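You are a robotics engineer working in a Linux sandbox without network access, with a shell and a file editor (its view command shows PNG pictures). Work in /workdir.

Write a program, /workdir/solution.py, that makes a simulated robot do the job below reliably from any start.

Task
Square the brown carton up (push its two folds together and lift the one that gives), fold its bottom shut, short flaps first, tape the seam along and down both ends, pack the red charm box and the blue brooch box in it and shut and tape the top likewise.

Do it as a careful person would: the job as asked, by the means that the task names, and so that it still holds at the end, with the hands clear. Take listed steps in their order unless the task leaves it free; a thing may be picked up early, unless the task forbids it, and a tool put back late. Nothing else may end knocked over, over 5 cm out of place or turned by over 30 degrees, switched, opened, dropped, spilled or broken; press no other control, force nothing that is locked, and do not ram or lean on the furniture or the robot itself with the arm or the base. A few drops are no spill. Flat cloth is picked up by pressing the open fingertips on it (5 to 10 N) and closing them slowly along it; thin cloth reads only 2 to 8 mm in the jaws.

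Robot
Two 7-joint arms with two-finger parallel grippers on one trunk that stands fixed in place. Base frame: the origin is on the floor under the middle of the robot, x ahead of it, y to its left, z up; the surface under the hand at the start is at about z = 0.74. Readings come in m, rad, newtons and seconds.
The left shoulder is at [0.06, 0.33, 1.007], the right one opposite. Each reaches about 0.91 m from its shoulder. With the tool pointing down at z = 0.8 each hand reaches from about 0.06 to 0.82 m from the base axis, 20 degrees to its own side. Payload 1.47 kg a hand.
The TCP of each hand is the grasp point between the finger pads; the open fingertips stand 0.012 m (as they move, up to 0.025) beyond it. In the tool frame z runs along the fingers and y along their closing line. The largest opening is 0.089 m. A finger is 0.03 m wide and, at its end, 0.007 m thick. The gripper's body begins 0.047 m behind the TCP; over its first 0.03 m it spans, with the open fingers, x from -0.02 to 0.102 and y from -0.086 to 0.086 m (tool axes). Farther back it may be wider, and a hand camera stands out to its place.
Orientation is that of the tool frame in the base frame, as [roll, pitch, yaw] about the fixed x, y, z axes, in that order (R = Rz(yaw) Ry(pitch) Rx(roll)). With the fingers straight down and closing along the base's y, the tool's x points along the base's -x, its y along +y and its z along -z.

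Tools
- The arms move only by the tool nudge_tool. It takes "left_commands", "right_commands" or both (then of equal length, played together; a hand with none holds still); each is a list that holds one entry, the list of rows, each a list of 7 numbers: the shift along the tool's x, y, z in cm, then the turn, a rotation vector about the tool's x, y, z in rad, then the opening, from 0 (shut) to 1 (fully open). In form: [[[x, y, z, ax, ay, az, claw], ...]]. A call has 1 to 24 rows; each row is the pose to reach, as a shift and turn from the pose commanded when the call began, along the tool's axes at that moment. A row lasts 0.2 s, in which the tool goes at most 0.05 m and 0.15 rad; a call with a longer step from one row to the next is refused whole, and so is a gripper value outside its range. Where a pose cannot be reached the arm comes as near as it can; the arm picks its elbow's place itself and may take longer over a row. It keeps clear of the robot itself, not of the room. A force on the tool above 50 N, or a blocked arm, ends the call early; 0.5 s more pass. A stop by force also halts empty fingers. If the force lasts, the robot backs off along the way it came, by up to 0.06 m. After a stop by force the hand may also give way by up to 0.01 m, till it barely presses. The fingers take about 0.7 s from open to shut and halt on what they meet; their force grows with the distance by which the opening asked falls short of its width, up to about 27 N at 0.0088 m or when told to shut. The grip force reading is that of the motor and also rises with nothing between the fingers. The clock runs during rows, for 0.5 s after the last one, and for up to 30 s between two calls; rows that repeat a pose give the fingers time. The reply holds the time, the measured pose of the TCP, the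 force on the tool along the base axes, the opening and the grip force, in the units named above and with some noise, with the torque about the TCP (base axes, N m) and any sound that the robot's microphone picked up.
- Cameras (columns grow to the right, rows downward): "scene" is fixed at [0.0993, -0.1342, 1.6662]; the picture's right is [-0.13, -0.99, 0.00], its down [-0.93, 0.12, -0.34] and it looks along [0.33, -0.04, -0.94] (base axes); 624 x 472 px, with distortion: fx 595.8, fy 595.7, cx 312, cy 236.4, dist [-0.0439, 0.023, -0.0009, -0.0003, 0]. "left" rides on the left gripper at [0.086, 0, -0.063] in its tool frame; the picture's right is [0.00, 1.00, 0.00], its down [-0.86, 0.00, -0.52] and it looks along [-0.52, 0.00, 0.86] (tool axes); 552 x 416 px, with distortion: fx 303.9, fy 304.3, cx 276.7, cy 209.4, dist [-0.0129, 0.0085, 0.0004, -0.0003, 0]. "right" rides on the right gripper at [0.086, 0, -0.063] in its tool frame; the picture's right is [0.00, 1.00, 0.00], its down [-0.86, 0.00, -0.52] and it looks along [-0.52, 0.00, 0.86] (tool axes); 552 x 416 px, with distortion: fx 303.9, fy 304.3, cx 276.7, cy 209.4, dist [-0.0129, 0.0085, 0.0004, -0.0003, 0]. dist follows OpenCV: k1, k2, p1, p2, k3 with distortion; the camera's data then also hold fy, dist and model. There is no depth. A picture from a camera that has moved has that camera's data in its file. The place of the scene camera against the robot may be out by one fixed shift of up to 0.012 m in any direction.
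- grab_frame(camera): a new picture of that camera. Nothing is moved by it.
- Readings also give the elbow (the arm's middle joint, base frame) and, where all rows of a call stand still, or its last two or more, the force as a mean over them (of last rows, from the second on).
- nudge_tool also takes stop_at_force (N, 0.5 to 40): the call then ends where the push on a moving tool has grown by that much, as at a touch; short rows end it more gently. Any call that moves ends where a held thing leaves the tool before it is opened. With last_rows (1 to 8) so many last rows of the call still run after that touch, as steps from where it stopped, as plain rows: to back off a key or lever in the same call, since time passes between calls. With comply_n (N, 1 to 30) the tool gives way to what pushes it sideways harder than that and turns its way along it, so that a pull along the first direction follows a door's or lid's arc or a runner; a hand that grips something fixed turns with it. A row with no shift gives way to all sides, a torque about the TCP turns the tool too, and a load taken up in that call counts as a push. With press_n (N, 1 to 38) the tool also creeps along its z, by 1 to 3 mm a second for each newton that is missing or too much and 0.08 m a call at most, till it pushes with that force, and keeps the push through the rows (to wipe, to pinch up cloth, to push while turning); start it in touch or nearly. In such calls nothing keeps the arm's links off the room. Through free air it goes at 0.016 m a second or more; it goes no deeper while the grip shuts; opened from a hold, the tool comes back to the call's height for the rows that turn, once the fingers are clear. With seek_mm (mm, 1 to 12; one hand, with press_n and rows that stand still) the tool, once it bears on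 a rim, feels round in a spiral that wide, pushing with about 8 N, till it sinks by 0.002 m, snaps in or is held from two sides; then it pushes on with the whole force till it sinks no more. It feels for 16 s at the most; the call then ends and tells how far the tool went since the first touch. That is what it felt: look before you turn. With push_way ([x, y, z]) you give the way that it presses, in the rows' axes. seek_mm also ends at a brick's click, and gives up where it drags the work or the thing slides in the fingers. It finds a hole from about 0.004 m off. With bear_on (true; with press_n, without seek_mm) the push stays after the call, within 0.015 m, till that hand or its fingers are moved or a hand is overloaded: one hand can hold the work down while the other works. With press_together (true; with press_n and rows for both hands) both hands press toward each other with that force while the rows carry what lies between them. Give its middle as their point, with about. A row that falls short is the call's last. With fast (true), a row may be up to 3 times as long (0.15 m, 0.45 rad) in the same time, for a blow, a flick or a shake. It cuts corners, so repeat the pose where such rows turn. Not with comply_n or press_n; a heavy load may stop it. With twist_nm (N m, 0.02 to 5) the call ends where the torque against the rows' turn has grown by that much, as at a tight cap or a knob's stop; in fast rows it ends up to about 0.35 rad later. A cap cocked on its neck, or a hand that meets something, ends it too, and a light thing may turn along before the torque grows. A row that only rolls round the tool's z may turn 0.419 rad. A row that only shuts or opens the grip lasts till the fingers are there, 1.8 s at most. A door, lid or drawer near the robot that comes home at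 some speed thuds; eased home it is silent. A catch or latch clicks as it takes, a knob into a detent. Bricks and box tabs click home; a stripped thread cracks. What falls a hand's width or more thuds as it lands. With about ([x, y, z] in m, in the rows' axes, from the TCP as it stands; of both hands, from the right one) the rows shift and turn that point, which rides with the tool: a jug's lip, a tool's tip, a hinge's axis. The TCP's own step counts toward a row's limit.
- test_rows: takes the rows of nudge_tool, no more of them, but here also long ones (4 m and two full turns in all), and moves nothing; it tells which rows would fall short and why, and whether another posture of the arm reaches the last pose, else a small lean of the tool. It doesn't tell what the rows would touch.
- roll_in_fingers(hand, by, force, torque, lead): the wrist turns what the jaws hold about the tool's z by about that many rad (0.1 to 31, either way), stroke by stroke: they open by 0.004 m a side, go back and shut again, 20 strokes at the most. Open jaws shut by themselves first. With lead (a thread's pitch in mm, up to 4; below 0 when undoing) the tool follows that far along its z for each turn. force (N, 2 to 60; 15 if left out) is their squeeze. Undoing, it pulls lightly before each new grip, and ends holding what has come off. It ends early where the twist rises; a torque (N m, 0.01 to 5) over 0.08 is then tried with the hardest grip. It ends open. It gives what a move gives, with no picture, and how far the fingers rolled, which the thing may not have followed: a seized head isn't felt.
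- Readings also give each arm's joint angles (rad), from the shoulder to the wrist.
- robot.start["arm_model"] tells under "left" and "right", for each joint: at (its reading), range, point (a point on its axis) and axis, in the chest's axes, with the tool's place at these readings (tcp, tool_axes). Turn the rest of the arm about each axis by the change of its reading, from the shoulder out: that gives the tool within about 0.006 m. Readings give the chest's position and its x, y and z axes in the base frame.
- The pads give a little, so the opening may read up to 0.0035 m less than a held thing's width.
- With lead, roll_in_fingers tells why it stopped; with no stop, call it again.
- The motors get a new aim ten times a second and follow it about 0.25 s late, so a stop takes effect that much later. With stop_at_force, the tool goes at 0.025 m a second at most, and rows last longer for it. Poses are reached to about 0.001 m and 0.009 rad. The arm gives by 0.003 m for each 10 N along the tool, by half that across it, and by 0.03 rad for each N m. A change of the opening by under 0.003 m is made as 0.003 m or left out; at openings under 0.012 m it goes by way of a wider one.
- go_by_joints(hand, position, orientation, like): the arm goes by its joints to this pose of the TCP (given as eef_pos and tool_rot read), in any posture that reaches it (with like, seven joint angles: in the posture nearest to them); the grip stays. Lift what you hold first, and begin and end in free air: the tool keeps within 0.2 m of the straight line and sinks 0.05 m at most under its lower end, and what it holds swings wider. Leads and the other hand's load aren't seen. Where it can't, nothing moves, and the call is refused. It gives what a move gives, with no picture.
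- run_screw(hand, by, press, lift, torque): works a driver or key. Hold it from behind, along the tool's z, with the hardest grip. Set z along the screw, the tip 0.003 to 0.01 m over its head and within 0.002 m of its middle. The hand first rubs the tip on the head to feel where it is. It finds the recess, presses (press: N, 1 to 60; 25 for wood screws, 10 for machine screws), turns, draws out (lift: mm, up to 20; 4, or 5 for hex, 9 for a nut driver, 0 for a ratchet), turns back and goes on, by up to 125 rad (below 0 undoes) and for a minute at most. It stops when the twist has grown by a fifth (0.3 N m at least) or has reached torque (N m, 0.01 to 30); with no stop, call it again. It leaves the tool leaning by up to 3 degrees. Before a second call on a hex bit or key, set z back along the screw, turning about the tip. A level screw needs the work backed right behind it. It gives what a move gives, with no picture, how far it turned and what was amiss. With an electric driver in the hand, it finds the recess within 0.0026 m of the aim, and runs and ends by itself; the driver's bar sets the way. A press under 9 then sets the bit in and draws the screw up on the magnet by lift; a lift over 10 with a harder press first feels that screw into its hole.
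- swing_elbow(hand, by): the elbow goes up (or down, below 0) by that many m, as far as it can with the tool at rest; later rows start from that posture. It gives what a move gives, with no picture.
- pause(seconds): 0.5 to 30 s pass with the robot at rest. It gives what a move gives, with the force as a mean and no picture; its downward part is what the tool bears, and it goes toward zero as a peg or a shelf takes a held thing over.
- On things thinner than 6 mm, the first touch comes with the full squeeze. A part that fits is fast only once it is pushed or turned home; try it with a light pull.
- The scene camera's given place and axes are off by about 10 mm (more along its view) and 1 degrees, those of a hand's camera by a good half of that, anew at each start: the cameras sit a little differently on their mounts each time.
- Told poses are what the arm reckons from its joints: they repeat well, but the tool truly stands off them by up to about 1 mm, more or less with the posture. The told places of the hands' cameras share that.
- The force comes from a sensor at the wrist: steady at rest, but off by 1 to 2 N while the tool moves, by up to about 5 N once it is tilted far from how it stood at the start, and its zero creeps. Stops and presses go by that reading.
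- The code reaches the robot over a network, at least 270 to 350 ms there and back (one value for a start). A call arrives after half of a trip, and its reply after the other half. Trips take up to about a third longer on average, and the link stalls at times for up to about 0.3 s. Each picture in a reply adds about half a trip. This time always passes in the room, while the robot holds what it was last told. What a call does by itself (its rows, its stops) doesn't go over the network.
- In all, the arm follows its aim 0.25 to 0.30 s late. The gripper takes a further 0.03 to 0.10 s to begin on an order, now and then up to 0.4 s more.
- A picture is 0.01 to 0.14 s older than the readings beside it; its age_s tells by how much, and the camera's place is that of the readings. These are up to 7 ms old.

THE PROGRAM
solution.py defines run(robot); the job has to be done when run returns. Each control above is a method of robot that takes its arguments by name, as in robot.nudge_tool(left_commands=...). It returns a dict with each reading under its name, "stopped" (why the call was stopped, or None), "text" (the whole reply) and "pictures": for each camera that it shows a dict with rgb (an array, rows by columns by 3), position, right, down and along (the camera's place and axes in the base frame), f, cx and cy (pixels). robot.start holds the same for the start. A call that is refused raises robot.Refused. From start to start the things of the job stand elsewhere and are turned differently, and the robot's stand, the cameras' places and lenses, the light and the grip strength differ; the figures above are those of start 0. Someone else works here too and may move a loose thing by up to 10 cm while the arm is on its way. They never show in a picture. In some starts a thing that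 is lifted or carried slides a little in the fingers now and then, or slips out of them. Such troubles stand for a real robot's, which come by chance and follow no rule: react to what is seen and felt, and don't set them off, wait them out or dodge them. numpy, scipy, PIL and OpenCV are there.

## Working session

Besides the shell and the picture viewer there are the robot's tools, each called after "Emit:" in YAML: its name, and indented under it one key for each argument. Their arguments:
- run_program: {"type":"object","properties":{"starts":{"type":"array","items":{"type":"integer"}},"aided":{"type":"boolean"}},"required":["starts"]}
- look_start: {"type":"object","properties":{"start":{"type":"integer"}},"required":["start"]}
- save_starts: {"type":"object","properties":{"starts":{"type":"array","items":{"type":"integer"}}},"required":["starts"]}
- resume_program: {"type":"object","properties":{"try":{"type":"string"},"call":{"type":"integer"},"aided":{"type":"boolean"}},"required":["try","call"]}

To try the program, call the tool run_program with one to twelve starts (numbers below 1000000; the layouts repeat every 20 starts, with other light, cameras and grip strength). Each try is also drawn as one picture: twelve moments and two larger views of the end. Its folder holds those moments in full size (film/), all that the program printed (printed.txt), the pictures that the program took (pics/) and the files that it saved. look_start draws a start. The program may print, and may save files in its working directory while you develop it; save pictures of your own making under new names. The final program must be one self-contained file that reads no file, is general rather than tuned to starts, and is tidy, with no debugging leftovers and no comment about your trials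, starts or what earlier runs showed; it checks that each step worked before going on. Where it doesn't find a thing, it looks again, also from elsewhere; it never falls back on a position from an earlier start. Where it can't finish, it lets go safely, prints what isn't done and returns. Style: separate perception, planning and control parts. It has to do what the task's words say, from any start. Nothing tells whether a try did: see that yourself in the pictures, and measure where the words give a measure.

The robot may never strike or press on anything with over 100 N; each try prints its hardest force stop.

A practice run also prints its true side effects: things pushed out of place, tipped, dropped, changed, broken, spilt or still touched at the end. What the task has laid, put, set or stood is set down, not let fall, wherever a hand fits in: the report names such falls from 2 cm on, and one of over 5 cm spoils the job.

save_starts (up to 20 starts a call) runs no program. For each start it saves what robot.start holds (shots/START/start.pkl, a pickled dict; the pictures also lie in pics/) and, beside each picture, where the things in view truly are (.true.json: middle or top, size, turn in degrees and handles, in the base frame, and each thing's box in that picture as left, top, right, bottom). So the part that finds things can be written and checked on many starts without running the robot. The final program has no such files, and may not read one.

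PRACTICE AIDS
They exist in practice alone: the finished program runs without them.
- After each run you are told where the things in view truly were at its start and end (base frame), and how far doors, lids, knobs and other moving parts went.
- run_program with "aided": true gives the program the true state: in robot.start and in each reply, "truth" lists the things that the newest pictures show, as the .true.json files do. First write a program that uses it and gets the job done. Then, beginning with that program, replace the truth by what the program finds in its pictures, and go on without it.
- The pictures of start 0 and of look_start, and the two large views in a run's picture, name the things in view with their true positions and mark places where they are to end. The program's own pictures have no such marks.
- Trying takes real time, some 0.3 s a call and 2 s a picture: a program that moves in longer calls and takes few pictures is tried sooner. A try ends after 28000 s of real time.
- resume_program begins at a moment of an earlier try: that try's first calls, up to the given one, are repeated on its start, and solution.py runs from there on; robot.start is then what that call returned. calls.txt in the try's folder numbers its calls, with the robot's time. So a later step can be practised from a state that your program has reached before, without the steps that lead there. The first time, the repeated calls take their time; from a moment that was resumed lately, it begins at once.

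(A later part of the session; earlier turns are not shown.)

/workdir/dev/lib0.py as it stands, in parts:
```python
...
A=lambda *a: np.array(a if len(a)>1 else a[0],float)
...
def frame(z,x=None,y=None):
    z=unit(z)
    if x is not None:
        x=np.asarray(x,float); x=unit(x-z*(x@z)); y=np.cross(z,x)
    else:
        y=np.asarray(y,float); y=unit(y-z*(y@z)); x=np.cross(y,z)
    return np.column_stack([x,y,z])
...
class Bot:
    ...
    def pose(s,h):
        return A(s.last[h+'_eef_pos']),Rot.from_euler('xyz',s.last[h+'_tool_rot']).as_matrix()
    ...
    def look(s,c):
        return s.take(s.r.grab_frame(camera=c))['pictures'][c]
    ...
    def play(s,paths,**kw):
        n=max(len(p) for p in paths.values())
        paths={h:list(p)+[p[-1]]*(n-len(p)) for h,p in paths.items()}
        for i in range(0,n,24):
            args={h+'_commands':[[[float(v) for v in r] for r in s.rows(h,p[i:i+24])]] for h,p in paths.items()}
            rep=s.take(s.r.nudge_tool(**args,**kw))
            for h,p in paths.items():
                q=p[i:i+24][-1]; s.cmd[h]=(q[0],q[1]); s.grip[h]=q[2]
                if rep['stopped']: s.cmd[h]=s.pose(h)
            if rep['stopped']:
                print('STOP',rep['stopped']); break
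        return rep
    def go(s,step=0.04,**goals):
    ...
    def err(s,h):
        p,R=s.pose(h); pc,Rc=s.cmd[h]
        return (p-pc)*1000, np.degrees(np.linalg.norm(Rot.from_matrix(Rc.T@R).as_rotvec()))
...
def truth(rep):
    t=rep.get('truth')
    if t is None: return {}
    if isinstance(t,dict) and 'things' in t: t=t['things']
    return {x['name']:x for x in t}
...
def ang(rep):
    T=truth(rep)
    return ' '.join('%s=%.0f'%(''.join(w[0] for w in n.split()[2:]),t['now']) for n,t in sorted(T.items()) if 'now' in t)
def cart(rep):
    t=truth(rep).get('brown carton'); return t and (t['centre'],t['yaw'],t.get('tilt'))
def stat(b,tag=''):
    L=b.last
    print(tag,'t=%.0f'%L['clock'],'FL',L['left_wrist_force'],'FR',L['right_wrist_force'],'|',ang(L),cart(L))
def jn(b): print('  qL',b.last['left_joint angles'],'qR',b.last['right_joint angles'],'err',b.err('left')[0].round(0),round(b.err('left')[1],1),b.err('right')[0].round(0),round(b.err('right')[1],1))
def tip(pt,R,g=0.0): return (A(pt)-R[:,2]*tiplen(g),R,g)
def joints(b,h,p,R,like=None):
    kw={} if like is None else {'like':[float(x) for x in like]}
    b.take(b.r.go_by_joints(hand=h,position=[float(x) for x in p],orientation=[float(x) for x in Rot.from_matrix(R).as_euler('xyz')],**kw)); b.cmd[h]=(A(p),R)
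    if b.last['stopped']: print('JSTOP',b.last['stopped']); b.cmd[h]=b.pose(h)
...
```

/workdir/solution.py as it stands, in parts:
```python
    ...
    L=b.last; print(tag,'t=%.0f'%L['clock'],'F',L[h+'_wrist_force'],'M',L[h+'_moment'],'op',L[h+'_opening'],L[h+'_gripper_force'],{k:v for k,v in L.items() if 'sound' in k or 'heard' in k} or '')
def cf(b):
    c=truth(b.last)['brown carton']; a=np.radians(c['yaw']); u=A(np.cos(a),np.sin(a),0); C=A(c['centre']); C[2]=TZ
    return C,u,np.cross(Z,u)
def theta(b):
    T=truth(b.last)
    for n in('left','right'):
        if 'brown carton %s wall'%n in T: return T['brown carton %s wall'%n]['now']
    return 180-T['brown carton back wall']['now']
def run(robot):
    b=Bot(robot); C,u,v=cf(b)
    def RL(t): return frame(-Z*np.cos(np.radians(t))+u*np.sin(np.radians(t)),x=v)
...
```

View /workdir/view/a.png

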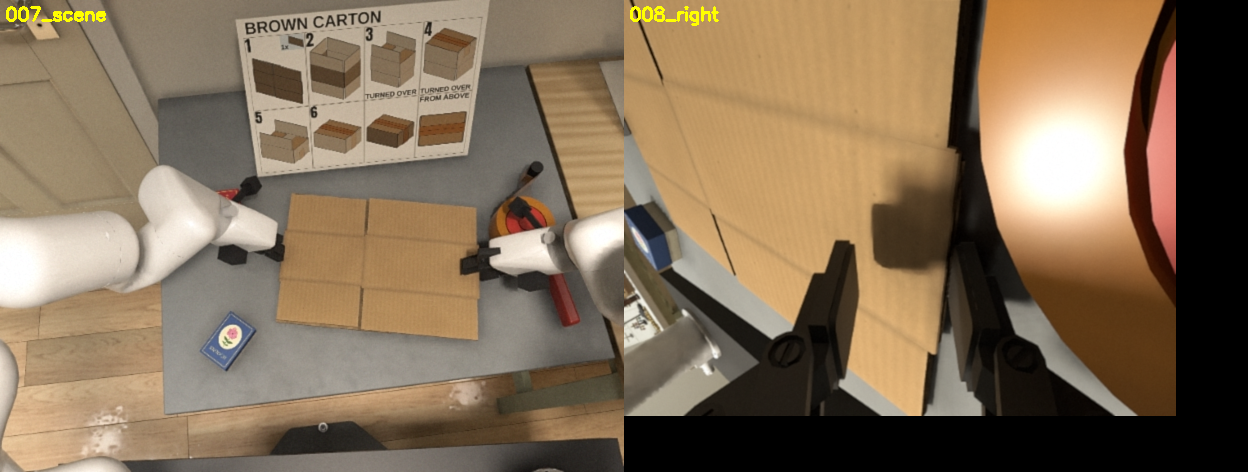

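```bash
cd /workdir
python3 - <<'E'
s=open('/workdir/dev/lib0.py').read()
s=s.replace("""    return ' '.join('%s=%.0f'%(''.join(w[0] for w in n.split()[2:]),t['now']) for n,t in sorted(T.items()) if 'now' in t)""","""    return ' '.join('%s=%.0f'%(''.join(w[0] for w in n.split()[2:]),t['now']) for n,t in sorted(T.items()) if 'now' in t and 'carton' in n and abs(t['now'])>1 and 'back wall' not in n)""")
s=s.replace("print('STOP',rep['stopped']); break","print('STOP',rep['stopped'][:110]) if 'as much as was asked' not in rep['stopped'] else 0; break")
s+='''
def cf(b):
    c=truth(b.last)['brown carton']; a=np.radians(c['yaw']); u=A(np.cos(a),np.sin(a),0); C=A(c['centre']); C[2]=TZ
    return C,u,np.cross(Z,u)
def theta(b):
    T=truth(b.last)
    for n in('left','right'):
        if 'brown carton %s wall'%n in T: return T['brown carton %s wall'%n]['now']
    return 180-T['brown carton back wall']['now']
'''
open('/workdir/dev/lib0.py','w').write(s)
E
cat > dev/e8.py <<'E'
def run(robot):
    b=Bot(robot); C,u,v=cf(b)
    def RL(t): return frame(-Z*np.cos(np.radians(t))+u*np.sin(np.radians(t)),x=v)
    def RR(t): return frame(-Z*np.cos(np.radians(t))-u*np.sin(np.radians(t)),x=v)
    G=0.42; gap=G*0.0888
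    def straddle(p1,t=30):
        R=RR(t); n=np.cross(v,R[:,2]); n*=np.sign(n[2])
        return tip(p1+n*gap/2,R,G)
    joints(b,'left',*tip(C-u*0.125+Z*0.15,RL(10))[:2],[0,0,0,2,0,1,0]); joints(b,'right',*straddle(C+u*0.275+Z*0.15)[:2],[0,0,0,2,0,1,0])
    b.go(left=tip(C-u*0.125+Z*0.008,RL(10)),right=straddle(C+u*0.268+Z*0.012))
    def touch(h,f,z):
        f0=b.last[h+'_wrist_force'][2]; out=[]
        while z>-0.004:
            z-=0.0007; b.go(**{h:f(z)}); out.append((round(z*1000,1),round(b.last[h+'_wrist_force'][2]-f0,1)))
            if out[-1][1]>4: break
        print(h,out[-5:]); return z+out[-1][1]*0.0003
    zl=touch('left',lambda z:tip(C-u*0.125+Z*z,RL(10)),0.004); zr=touch('right',lambda z:straddle(C+u*0.268+Z*z),0.0065); print(zl,zr)
    for hl,hr in((0.0004,0.006),(0.0004,0.004),(0.0004,0.008),(0.0004,0.002),(0.002,0.006)):
        C,u,v=cf(b)
        b.go(left=tip(C-u*0.118+Z*(zl+hl),RL(10)),right=straddle(C+u*0.262+Z*(zr+hr)))
        b.go(left=tip(C-u*0.112+Z*(zl+hl),RL(10)))
        b.go(right=straddle(C+u*0.23+Z*(zr+hr)),stop_at_force=3)
        p,R=b.cmd['right']; r=(p-straddle(C)[0])@u; out=[]
        for dr,dz in((0.002,0.0),(0.004,0.004),(0.006,0.008),(0.009,0.01),(0.012,0.01),(0.015,0.01),(0.018,0.01),(0.021,0.01)):
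            b.go(step=0.005,right=straddle(C+u*(r-dr)+Z*(zr+hr+dz))); out.append((round(-A(b.last['left_wrist_force'])@u,1).item(),b.last['left_wrist_force'][2],theta(b),cart(b.last)[2]))
            if theta(b)>6: break
        print(hl,hr,round(r,4),out,b.last['right_opening'])
        b.go(right=straddle(C+u*(r+0.01)+Z*(zr+hr))); print(theta(b))
E
cat dev/lib0.py dev/e8.py > solution.py
```

```text
(no output)
```

Emit:
run_program:
  starts: [6]
  aided: true

```text
start 6: the program ran to its end; ended at 97 s after 77 calls; force stops 0; side effects: none; picture: runs/009_start6/film.png
truly, at the start (base frame, m): brown carton middle [0.494, -0.018, 0.742], turned -98.0 degrees; red charm box middle [0.604, 0.224, 0.755], turned 6.0 degrees; brown carton inside top [0.45, -0.012, 0.818], turned -98.0 degrees; blue brooch box middle [0.35, 0.183, 0.757], turned -128.0 degrees; brown carton back wall middle [0.474, -0.167, 0.751], turned to 178.0 degrees (shut 90.0, open 0.0); brown carton back bottom flap middle [0.386, -0.155, 0.751], turned to 0.0 degrees (shut 90.0, open 0.0); brown carton back top flap middle [0.562, -0.178, 0.751], turned to 0.0 degrees (shut 90.0, open 0.0); brown carton front bottom flap middle [0.406, -0.006, 0.742], turned to 0.0 degrees (shut 90.0, open 0.0); brown carton left wall middle [0.498, 0.012, 0.748], turned to 2.0 degrees (shut 90.0, open 0.0); brown carton left bottom flap middle [0.414, 0.023, 0.748], turned to 0.0 degrees (shut 90.0, open 0.0); brown carton front top flap middle [0.582, -0.03, 0.742], turned to 0.0 degrees (shut 90.0, open 0.0); red tape gun middle [0.499, -0.37, 0.769], turned 9.0 degrees; brown carton left top flap middle [0.582, 0.0, 0.748], turned to 0.0 degrees (shut 90.0, open 0.0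); carton leaflet middle [0.784, -0.069, 0.873], turned -86.0 degrees
truly, at the end (base frame, m): brown carton middle [0.496, -0.004, 0.742], turned -98.0 degrees; red charm box middle [0.604, 0.224, 0.755], turned 6.0 degrees; brown carton inside top [0.452, 0.002, 0.818], turned -98.0 degrees; blue brooch box middle [0.35, 0.183, 0.757], turned -128.0 degrees; brown carton right wall middle [0.471, -0.183, 0.744], turned to 2.0 degrees (shut 90.0, open 0.0); brown carton left wall middle [0.5, 0.025, 0.748], turned to 2.0 degrees (shut 90.0, open 0.0); brown carton back wall middle [0.475, -0.153, 0.751], turned to 178.0 degrees (shut 90.0, open 0.0); brown carton right bottom flap middle [0.387, -0.171, 0.744], turned to -0.0 degrees (shut 90.0, open 0.0); brown carton right top flap middle [0.555, -0.194, 0.744], turned to -0.0 degrees (shut 90.0, open 0.0); brown carton left top flap middle [0.584, 0.014, 0.748], turned to 0.0 degrees (shut 90.0, open 0.0); red tape gun middle [0.499, -0.37, 0.769], turned 9.0 degrees; brown carton left bottom flap middle [0.416, 0.037, 0.748], turned to 0.0 degrees (shut 90.0, open 0.0); brown carton back bottom flap middle [0.387, -0.141, 0.751], turned to 0.0 degrees (shut 90.0, open 0.0); brown carton back top flap middle [0.563, -0.165, 0.751], turned to 0.1 degrees (shut 90.0, open 0.0); brown carton front top flap middle [0.584, -0.017, 0.742], turned to 0.0 degrees (shut 90.0, open 0.0); brown carton front bottom flap middle [0.408, 0.008, 0.742], turned to 0.2 degrees (shut 90.0, open 0.0)
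truly, parts that move: brown carton back wall turns from 90 (shut) to 0 (open) degrees: 178 at the start, 174.1 to 178 on the way, 178 at the end; brown carton back bottom flap turns from 90 (shut) to 0 (open) degrees: 0 at the start, 0 to 0 on the way, 0 at the end; brown carton back top flap turns from 90 (shut) to 0 (open) degrees: 0 at the start, 0 to 0.1 on the way, 0.1 at the end; brown carton front bottom flap turns from 90 (shut) to 0 (open) degrees: 0 at the start, 0 to 0.2 on the way, 0.2 at the end; brown carton left wall turns from 90 (shut) to 0 (open) degrees: 2 at the start, 2 to 5.9 on the way, 2 at the end; brown carton left bottom flap turns from 90 (shut) to 0 (open) degrees: 0 at the start, 0 to 0 on the way, 0 at the end; brown carton front top flap turns from 90 (shut) to 0 (open) degrees: 0 at the start, 0 to 0 on the way, 0 at the end; brown carton left top flap turns from 90 (shut) to 0 (open) degrees: 0 at the start, 0 to 0 on the way, 0 at the end
left [(2.6, -0.2), (1.9, -0.2), (1.2, -0.3), (0.5, 1.7), (-0.2, 4.7)]
right [(3.7, 0.0), (3.0, 1.3), (2.3, 1.4), (1.6, 2.5), (0.9, 4.6)]
0.0012099999999999997 0.0022799999999999986
0.0004 0.006 0.2516 [(2.1, -0.1, 2.0, 0), (3.3, 0.4, 2.0, 1), (4.6, 1.0, 2.0, 1), (6.5, 0.7, 2.0, 2), (7.8, 0.8, 2.0, 2), (10.0, 1.9, 2.0, 2), (11.4, 2.0, 5.9, 0), (13.2, 2.2, 5.8, 0)] 0.0405
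2.0
0.0004 0.004 0.2504 [(2.5, 0.1, 2.0, 0), (2.9, 0.5, 2.0, 1), (4.0, 0.4, 2.0, 1), (5.6, 0.8, 2.0, 2), (8.3, 1.3, 2.0, 1), (9.4, 1.4, 2.0, 1), (11.4, 1.5, 2.0, 1), (13.6, 1.9, 2.0, 1)] 0.0409
2.0
0.0004 0.008 0.2487 [(2.1, 0.3, 2.0, 0), (3.6, 0.0, 2.0, 1), (4.6, 0.6, 2.0, 1), (6.0, 0.6, 2.0, 2), (8.2, 0.9, 2.0, 1), (10.2, 0.8, 2.0, 2), (12.1, 1.6, 2.1, 2), (13.4, 2.1, 2.1, 1)] 0.0412
2.0
0.0004 0.002 0.2471 [(2.4, 0.6, 2.0, 0), (3.6, 0.3, 2.0, 0), (4.9, 0.2, 2.0, 1), (6.7, 1.5, 2.0, 1), (8.8, 1.0, 2.0, 1), (10.2, 1.4, 2.0, 1), (12.0, 1.5, 2.0, 1), (13.1, 1.9, 2.0, 1)] 0.0412
2.0
0.002 0.006 0.2458 [(2.1, 0.6, 2.0, 0), (3.9, 0.2, 2.0, 1), (5.0, 0.5, 2.0, 1), (6.2, 0.8, 2.0, 2), (7.9, 1.6, 2.1, 2), (9.4, 0.5, 2.1, 2), (11.1, 1.2, 2.1, 2), (12.8, 1.7, 2.1, 2)] 0.0409
2.0
```

```bash
cd /workdir; cat > dev/e9.py <<'E'
def run(robot):
    b=Bot(robot); C,u,v=cf(b)
    def fin(side,kind,t):
        d=u if side=='left' else -u; t=np.radians(t); z=-Z*np.cos(t)+d*np.sin(t)
        if kind=='narrow': R=frame(z,x=-d); w=0.015
        else: R=frame(z,x=v); w=0.007
        n=d*np.cos(t)+Z*np.sin(t); g=0.42 if kind=='pad' else 0.0
        if kind=='pad': return lambda p:tip(p+n*g*0.0444,R,g),0.007*np.sin(t)
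        return lambda p:tip(p-n*w,R,g),2*w*np.sin(t)
    cfgs=[(('flat',10,0),('pad',30,0.0095)),(('flat',0,0),('flat',0,0)),(('flat',0,0),('flat',20,0.0095)),(('pad',15,0),('pad',20,0.0095)),(('flat',5,0),('flat',35,0.0095)),(('narrow',0,0),('flat',20,0.0095))]
    first=True
    for L,Rr in cfgs:
        C,u,v=cf(b)
        fl,ml=fin('left',*L[:2]); fr,mr=fin('right',*Rr[:2]); hl=max(L[2],ml+0.0012); hr=max(Rr[2],mr+0.0012)
        if first:
            joints(b,'left',*fl(C-u*0.12+Z*0.15)[:2],[0,0,0,2,0,1,0]); joints(b,'right',*fr(C+u*0.27+Z*0.15)[:2],[0,0,0,2,0,1,0]); first=False
        b.go(left=fl(C-u*0.112+Z*0.05),right=fr(C+u*0.262+Z*0.05))
        b.go(left=fl(C-u*0.112+Z*hl),right=fr(C+u*0.262+Z*hr)); print(L,Rr,b.last['left_wrist_force'],b.last['right_wrist_force'])
        out=[]
        for dr,dz in((0.0,0.0),(0.002,0.002),(0.004,0.008),(0.006,0.015),(0.008,0.02),(0.010,0.02),(0.012,0.02),(0.015,0.02),(0.018,0.02),(0.021,0.02),(0.024,0.02)):
            b.go(step=0.005,left=fl(C-u*(0.105-dr)+Z*hl),right=fr(C+u*(0.255-dr)+Z*(hr+dz))); F=-A(b.last['left_wrist_force'])@u
            out.append('%.0f/%.0f:%.0f,%d'%(F,b.last['left_wrist_force'][2],theta(b),cart(b.last)[2]))
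            if theta(b)>5 or F>32: break
        print('  ',' '.join(out),'dr',dr,'errL',b.err('left')[0].round(1),round(b.err('left')[1],1),'errR',b.err('right')[0].round(1),round(b.err('right')[1],1),'op',b.last['left_opening'],b.last['right_opening'],'shift %.4f'%((cf(b)[0]-C)@u))
        b.look('left'); b.look('scene')
        b.go(left=fl(C-u*0.112+Z*hl),right=fr(C+u*0.265+Z*(hr+0.005))); b.go(left=fl(C-u*0.115+Z*0.05),right=fr(C+u*0.268+Z*0.05))
E
cat dev/lib0.py dev/e9.py > solution.py
```

```text
(no output)
```

Emit:
run_program:
  starts: [6]
  aided: true

```text
start 6: the program ran to its end; ended at 108 s after 87 calls; force stops 0; side effects: none; picture: runs/010_start6/film.png
truly, at the start (base frame, m): brown carton middle [0.494, -0.018, 0.742], turned -98.0 degrees; red charm box middle [0.604, 0.224, 0.755], turned 6.0 degrees; brown carton inside top [0.45, -0.012, 0.818], turned -98.0 degrees; blue brooch box middle [0.35, 0.183, 0.757], turned -128.0 degrees; brown carton back wall middle [0.474, -0.167, 0.751], turned to 178.0 degrees (shut 90.0, open 0.0); brown carton back bottom flap middle [0.386, -0.155, 0.751], turned to 0.0 degrees (shut 90.0, open 0.0); brown carton back top flap middle [0.562, -0.178, 0.751], turned to 0.0 degrees (shut 90.0, open 0.0); brown carton front bottom flap middle [0.406, -0.006, 0.742], turned to 0.0 degrees (shut 90.0, open 0.0); brown carton left wall middle [0.498, 0.012, 0.748], turned to 2.0 degrees (shut 90.0, open 0.0); brown carton left bottom flap middle [0.414, 0.023, 0.748], turned to 0.0 degrees (shut 90.0, open 0.0); brown carton front top flap middle [0.582, -0.03, 0.742], turned to 0.0 degrees (shut 90.0, open 0.0); red tape gun middle [0.499, -0.37, 0.769], turned 9.0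 degrees; brown carton left top flap middle [0.582, 0.0, 0.748], turned to 0.0 degrees (shut 90.0, open 0.0); carton leaflet middle [0.784, -0.069, 0.873], turned -86.0 degrees
truly, at the end (base frame, m): brown carton middle [0.49, -0.023, 0.742], turned -97.0 degrees; brown carton inside top [0.446, -0.018, 0.818], turned -97.0 degrees; blue brooch box middle [0.35, 0.183, 0.757], turned -128.0 degrees; red tape gun middle [0.499, -0.37, 0.769], turned 9.0 degrees; brown carton left wall middle [0.494, 0.006, 0.748], turned to 2.0 degrees (shut 90.0, open 0.0); brown carton right wall middle [0.467, -0.202, 0.744], turned to 2.0 degrees (shut 90.0, open 0.0); brown carton back wall middle [0.471, -0.172, 0.751], turned to 178.0 degrees (shut 90.0, open 0.0); brown carton right top flap middle [0.551, -0.213, 0.744], turned to -0.0 degrees (shut 90.0, open 0.0); brown carton left top flap middle [0.578, -0.004, 0.748], turned to 0.0 degrees (shut 90.0, open 0.0); brown carton left bottom flap middle [0.409, 0.017, 0.748], turned to 0.0 degrees (shut 90.0, open 0.0); brown carton back top flap middle [0.559, -0.183, 0.751], turned to 0.1 degrees (shut 90.0, open 0.0); brown carton back bottom flap middle [0.383, -0.161, 0.751], turned to 0.1 degrees (shut 90.0, open 0.0); brown carton front top flap middle [0.578, -0.035, 0.742], turned to 0.1 degrees (shut 90.0, open 0.0); brown carton front bottom flap middle [0.402, -0.012, 0.742], turned to 0.0 degrees (shut 90.0, open 0.0); carton leaflet middle [0.784, -0.069, 0.873], turned -86.0 degrees
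truly, parts that move: brown carton back wall turns from 90 (shut) to 0 (open) degrees: 178 at the start, 170.3 to 178 on the way, 178 at the end; brown carton back bottom flap turns from 90 (shut) to 0 (open) degrees: 0 at the start, 0 to 0.1 on the way, 0.1 at the end; brown carton back top flap turns from 90 (shut) to 0 (open) degrees: 0 at the start, 0 to 0.1 on the way, 0.1 at the end; brown carton front bottom flap turns from 90 (shut) to 0 (open) degrees: 0 at the start, 0 to 0 on the way, 0 at the end; brown carton left wall turns from 90 (shut) to 0 (open) degrees: 2 at the start, 2 to 9.7 on the way, 2 at the end; brown carton left bottom flap turns from 90 (shut) to 0 (open) degrees: 0 at the start, 0 to 0 on the way, 0 at the end; brown carton front top flap turns from 90 (shut) to 0 (open) degrees: 0 at the start, 0 to 0.1 on the way, 0.1 at the end; brown carton left top flap turns from 90 (shut) to 0 (open) degrees: 0 at the start, 0 to 0 on the way, 0 at the end
('flat', 10, 0) ('pad', 30, 0.0095) [0.3, 0.1, 0.4] [0.2, -1.2, 0.2]
   -0/0:2,0 2/1:2,0 5/0:2,1 7/1:2,2 10/1:2,3 12/2:2,3 14/2:2,3 17/3:2,3 21/3:2,3 25/5:9,0 dr 0.021 errL [ 5.  17.2  0.7] 1.7 errR [  0.3 -14.6  -0.2] 1.8 op 0.0 0.0428 shift -0.0003
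('flat', 0, 0) ('flat', 0, 0) [0.3, -0.2, 0.1] [0.0, 0.1, 0.2]
   4/1:2,0 7/1:2,0 11/3:2,1 13/4:2,2 16/4:7,1 dr 0.008 errL [ 2.6 10.8  0.2] 1.0 errR [-1.2 -8.7 -1.8] 0.8 op 0.0 0.0 shift -0.0041
('flat', 0, 0) ('flat', 20, 0.0095) [0.2, -0.2, 0.0] [0.0, -0.5, 0.3]
   -0/-0:2,0 2/1:2,0 5/1:2,1 7/3:2,2 9/2:2,3 12/3:2,3 14/4:2,3 19/4:2,3 23/6:2,3 27/8:9,0 dr 0.021 errL [ 3.9 18.3  0.9] 1.8 errR [  0.2 -14.9   0.7] 1.5 op 0.0 0.0 shift -0.0002
('pad', 15, 0) ('pad', 20, 0.0095) [0.4, -0.1, -0.6] [0.4, -0.9, 0.3]
   0/-0:2,0 3/1:2,0 6/1:2,1 8/1:2,2 10/2:2,3 12/2:2,3 14/3:2,3 17/4:7,1 dr 0.015 errL [ 2.3 11.7  0.7] 1.2 errR [ 0.  -9.5 -0.5] 1.2 op 0.0412 0.0416 shift 0.0000
STOP stopped in row 1 (left hand): the held thing left the tool; the commanded pose is now the measured one
('flat', 5, 0) ('flat', 35, 0.0095) [-0.1, 0.3, 0.0] [0.3, -1.6, 0.2]
   0/0:2,0 2/0:2,0 4/1:2,1 7/1:2,2 10/4:2,3 12/5:2,3 15/5:2,3 18/6:10,0 dr 0.015 errL [ 2.5 11.9  0.6] 1.1 errR [  0.1 -10.4   1.1] 1.2 op 0.0 0.0 shift 0.0009
('narrow', 0, 0) ('flat', 20, 0.0095) [0.4, 0.1, 0.3] [0.3, -1.2, 0.2]
   0/0:2,0 2/0:2,0 5/2:2,1 8/2:2,2 10/3:2,3 12/4:2,3 15/4:2,3 19/6:10,0 dr 0.015 errL [ 2.3 13.7 -0.1] 1.3 errR [-0.4 -9.9  1.1] 1.1 op 0.0 0.0 shift 0.0009
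```

```bash
cd /workdir
python3 - <<'E'
s=open('/workdir/dev/lib0.py').read()
s=s.replace("""            for h,p in paths.items():
                q=p[i:i+24][-1];""","""            if rep['stopped'] and 'held thing' in rep['stopped']:
                print('STOP held')
                for h in paths: s.cmd[h]=s.pose(h)
                return s.go(step=0.01,**{h:p[-1] for h,p in paths.items()})
            for h,p in paths.items():
                q=p[i:i+24][-1];""")
s+='''
def fin(d,v,kind,t,g=0.0):
    t=np.radians(t); z=-Z*np.cos(t)+d*np.sin(t); R=frame(z,x=v); n=d*np.cos(t)+Z*np.sin(t)
    if kind=='pad': return lambda p:tip(p+n*g*0.0444,R,g)
    return lambda p:tip(p-n*0.007,R,g)
def square(b,top,first=True,log=True):
    C,u,v=cf(b); G=0.5
    def LP(th,press=0.0,up=0):
        q=np.radians(th); t=np.interp(th,[45,95],[0,55]); h=np.interp(th,[45,90],[0.0015,0.035])
        du=(h-0.0035)/np.tan(q)-0.0035/np.sin(q) if th>45 else 0
        return fin(u,v,'flat',t)(C+u*(-0.105+max(du,-0.03)*np.interp(th,[45,60],[0,1])+press)+Z*(h+up))
    def P1(th):
        q=np.radians(th); K=C+u*(0.105+0.15*np.cos(q)+0.0035*np.sin(q))+Z*(0.0035+0.15*np.sin(q)-0.0035*np.cos(q))
        t=np.interp(th,[10,60],[20,40]); d=np.interp(th,[2,10,45],[-0.004,0,0.015]); a=np.radians(max(th,90-t))
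        return K-d*(u*np.cos(a)+Z*np.sin(a)),t
    def RP(th,press=0.0,off=0):
        p,t=P1(th); return fin(-u,v,'pad',t,G)(p-u*press+off)
    th0=theta(b)
    if first:
        l=LP(2,-0.008,0.15); r=RP(2,-0.008,Z*0.15)
        joints(b,'left',*l[:2],[0,0,0,2,0,1,0]); joints(b,'right',*r[:2],[0,0,0,2,0,1,0])
        b.go(left=LP(2,-0.008,0.04),right=RP(2,-0.008,Z*0.04)); b.go(left=LP(2,-0.008),right=RP(2,-0.008))
        for th,pr in((2,0.004),(8,0.012),(12,0.018),(20,0.018),(30,0.012),(45,0.006),(60,0.004)):
            b.go(step=0.005,left=LP(th,pr),right=RP(th,pr)); stat(b,th) if log else 0
            if th==30 and theta(b)<10: raise RuntimeError('not open')
        th0=60
    else:
        b.go(left=LP(th0,-0.015),right=RP(th0,-0.015)); b.go(left=LP(th0),right=RP(th0))
    for th in (75,90,100,112):
        if th>th0: b.go(step=0.01,left=LP(th,0.002),right=RP(th,0.002)); stat(b,th) if log else 0
    if log: b.look('scene'); jn(b)
    b.go(left=LP(112,-0.12,0.04)); stat(b,'leftoff')
    dz=Z*(P1(top)[0][2]-P1(112)[0][2])
    b.go(step=0.01,right=RP(112,0.002,dz)); stat(b,'top %d'%top)
    b.go(step=0.01,right=RP(112,-0.02,Z*0.02)); b.go(right=RP(112,-0.12,Z*0.04)); b.look('scene'); stat(b,'rel')
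'''
open('/workdir/dev/lib0.py','w').write(s)
E
cat > dev/e10.py <<'E'
def run(robot):
    b=Bot(robot)
    square(b,130)
    for top in(140,150,160):
        if theta(b)>86 or theta(b)<40: break
        square(b,top,False,False)
E
cat dev/lib0.py dev/e10.py > solution.py
```

```text
(no output)
```

Emit:
run_program:
  starts: [6]
  aided: true

```text
start 6: the program ran to its end; ended at 97 s after 56 calls; force stops 1, the hardest at 76 N; side effects: none; picture: runs/011_start6/film.png
truly, at the start (base frame, m): brown carton middle [0.494, -0.018, 0.742], turned -98.0 degrees; red charm box middle [0.604, 0.224, 0.755], turned 6.0 degrees; brown carton inside top [0.45, -0.012, 0.818], turned -98.0 degrees; blue brooch box middle [0.35, 0.183, 0.757], turned -128.0 degrees; brown carton back wall middle [0.474, -0.167, 0.751], turned to 178.0 degrees (shut 90.0, open 0.0); brown carton back bottom flap middle [0.386, -0.155, 0.751], turned to 0.0 degrees (shut 90.0, open 0.0); brown carton back top flap middle [0.562, -0.178, 0.751], turned to 0.0 degrees (shut 90.0, open 0.0); brown carton front bottom flap middle [0.406, -0.006, 0.742], turned to 0.0 degrees (shut 90.0, open 0.0); brown carton left wall middle [0.498, 0.012, 0.748], turned to 2.0 degrees (shut 90.0, open 0.0); brown carton left bottom flap middle [0.414, 0.023, 0.748], turned to 0.0 degrees (shut 90.0, open 0.0); brown carton front top flap middle [0.582, -0.03, 0.742], turned to 0.0 degrees (shut 90.0, open 0.0); red tape gun middle [0.499, -0.37, 0.769], turned 9.0 degrees; brown carton left top flap middle [0.582, 0.0, 0.748], turned to 0.0 degrees (shut 90.0, open 0.0); carton leaflet middle [0.784, -0.069, 0.873], turned -86.0 degrees
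truly, at the end (base frame, m): brown carton middle [0.517, 0.132, 0.742], turned -99.0 degrees; red charm box middle [0.629, 0.316, 0.755], turned -10.0 degrees; brown carton inside top [0.473, 0.139, 0.818], turned -99.0 degrees; blue brooch box middle [0.346, 0.185, 0.757], turned -124.0 degrees; brown carton right wall middle [0.5, 0.022, 0.819], turned to 87.0 degrees (shut 90.0, open 0.0); brown carton right top flap middle [0.584, 0.009, 0.818], turned to -0.0 degrees (shut 90.0, open 0.0); brown carton right bottom flap middle [0.416, 0.036, 0.818], turned to 0.0 degrees (shut 90.0, open 0.0); brown carton back wall middle [0.516, 0.124, 0.895], turned to 93.0 degrees (shut 90.0, open 0.0); brown carton left wall middle [0.533, 0.233, 0.819], turned to 87.0 degrees (shut 90.0, open 0.0); brown carton back top flap middle [0.604, 0.11, 0.895], turned to 0.1 degrees (shut 90.0, open 0.0); brown carton back bottom flap middle [0.428, 0.138, 0.895], turned to 0.1 degrees (shut 90.0, open 0.0); brown carton left bottom flap middle [0.449, 0.247, 0.819], turned to -0.0 degrees (shut 90.0, open 0.0); brown carton left top flap middle [0.617, 0.219, 0.819], turned to 1.1 degrees (shut 90.0, open 0.0); brown carton front top flap middle [0.605, 0.118, 0.742], turned to 0.5 degrees (shut 90.0, open 0.0); brown carton front bottom flap middle [0.429, 0.145, 0.742], turned to 0.1 degrees (shut 90.0, open 0.0); carton leaflet middle [0.784, -0.069, 0.873], turned -86.0 degrees
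truly, parts that move: brown carton back wall turns from 90 (shut) to 0 (open) degrees: 178 at the start, 45 to 178 on the way, 93 at the end; brown carton back bottom flap turns from 90 (shut) to 0 (open) degrees: 0 at the start, 0 to 0.1 on the way, 0.1 at the end; brown carton back top flap turns from 90 (shut) to 0 (open) degrees: 0 at the start, 0 to 0.1 on the way, 0.1 at the end; brown carton front bottom flap turns from 90 (shut) to 0 (open) degrees: 0 at the start, 0 to 0.2 on the way, 0.1 at the end; brown carton left wall turns from 90 (shut) to 0 (open) degrees: 2 at the start, 2 to 135 on the way, 87 at the end; brown carton left bottom flap turns from 90 (shut) to 0 (open) degrees: 0 at the start, 0 to 0 on the way, -0 at the end; brown carton front top flap turns from 90 (shut) to 0 (open) degrees: 0 at the start, 0 to 0.5 on the way, 0.5 at the end; brown carton left top flap turns from 90 (shut) to 0 (open) degrees: 0 at the start, 0 to 1.1 on the way, 1.1 at the end
-0.4, -4.2, 0.3] | lw=2 ([0.494, -0.019, 0.742], -98.0, 0)
8 t=14 FL [0.3, 14.0, 4.9] FR [-2.1, -15.3, 0.5] | lw=7 ([0.495, -0.018, 0.742], -98.0, 0)
12 t=17 FL [1.4, 22.9, 6.5] FR [-4.7, -26.4, 3.5] | lw=10 ([0.496, -0.017, 0.742], -98.0, 0)
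20 t=19 FL [2.0, 24.5, 6.7] FR [-4.0, -25.7, 4.7] | lw=18 ([0.497, -0.017, 0.742], -98.0, 0)
30 t=22 FL [1.8, 18.5, 6.9] FR [-4.4, -21.9, 7.6] | lw=27 ([0.497, -0.017, 0.742], -98.0, 0)
45 t=24 FL [1.7, 15.0, 7.0] FR [-6.5, -23.4, 15.6] | lw=40 ([0.498, -0.016, 0.742], -98.0, 0)
60 t=26 FL [0.9, 2.3, 1.7] FR [-0.1, -4.0, 0.5] | lw=66 ([0.494, -0.022, 0.742], -98.0, 0)
75 t=28 FL [0.1, 3.4, 0.5] FR [-0.1, -5.0, 1.1] | lw=68 ([0.495, -0.018, 0.75], -98.0, 4)
90 t=30 FL [0.1, 2.7, -0.2] FR [-0.1, -4.9, 1.4] | lw=85 ([0.495, -0.017, 0.749], -98.0, 4)
100 t=31 FL [0.3, 2.6, -2.0] FR [0.0, -4.4, 0.8] | lw=98 ([0.495, -0.019, 0.75], -98.0, 4)
STOP held
112 t=34 FL [1.3, 7.8, -2.5] FR [-0.8, -9.3, 1.0] | lw=108 ([0.497, -0.014, 0.749], -98.0, 3)
  qL [-0.546, 0.656, 0.674, 2.114, 0.85, 0.796, -0.794] qR [0.4, 0.038, -0.037, 2.328, 1.052, 0.698, -0.305] err [ 1.  5. -1.] 0.6 [ 1. -4.  0.] 0.6
leftoff t=36 FL [0.0, -0.1, -0.4] FR [0.1, -2.3, 0.0] | lw=75 rw=75 ([0.508, 0.064, 0.743], -99.0, 0)
top 130 t=37 FL [0.3, -0.2, -0.6] FR [0.2, -2.1, 0.1] | lw=58 rw=58 ([0.514, 0.098, 0.742], -99.0, 0)
rel t=41 FL [0.1, -0.1, -0.4] FR [0.1, -1.7, 0.4] | lw=52 rw=52 ([0.514, 0.098, 0.742], -99.0, 0)
leftoff t=53 FL [0.7, 0.5, 0.0] FR [0.2, -2.5, 0.7] | lw=105 rw=105 ([0.516, 0.115, 0.742], -99.0, 0)
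top 140 t=55 FL [0.1, 0.1, -0.3] FR [-2.6, 5.0, 26.1] | lw=110 rw=110 ([0.516, 0.117, 0.742], -99.0, 0)
STOP held
rel t=60 FL [0.3, 0.4, 0.2] FR [0.5, -1.8, 0.1] | lw=57 rw=57 ([0.518, 0.133, 0.742], -99.0, 0)
leftoff t=72 FL [0.6, 0.6, -0.2] FR [0.5, -2.5, 0.9] | lw=107 rw=107 ([0.52, 0.146, 0.742], -99.0, 0)
STOP stopped in row 6 (right hand): the force on the tool passed its limit at 76 N (the readings are from after the
top 150 t=74 FL [0.5, 0.3, -0.1] FR [0.6, -3.9, 4.9] | lw=135 rw=135 ([0.514, 0.105, 0.742], -99.0, 0)
rel t=78 FL [0.1, 0.2, -0.3] FR [0.9, -1.7, -0.2] | lw=78 rw=78 ([0.519, 0.139, 0.742], -99.0, 0)
leftoff t=89 FL [0.4, 0.1, -0.1] FR [0.4, -1.9, 0.5] | lw=110 rw=110 ([0.52, 0.148, 0.742], -99.0, 0)
top 160 t=92 FL [0.4, 0.1, -0.3] FR [-7.6, -11.5, 38.9] | ltf=1 lw=135 rw=135 ([0.519, 0.117, 0.742], -98.0, 0)
STOP held
rel t=97 FL [0.4, -0.1, 0.0] FR [0.5, -1.8, 0.1] | ltf=1 lw=87 rw=87 ([0.517, 0.132, 0.742], -99.0, 0)
```

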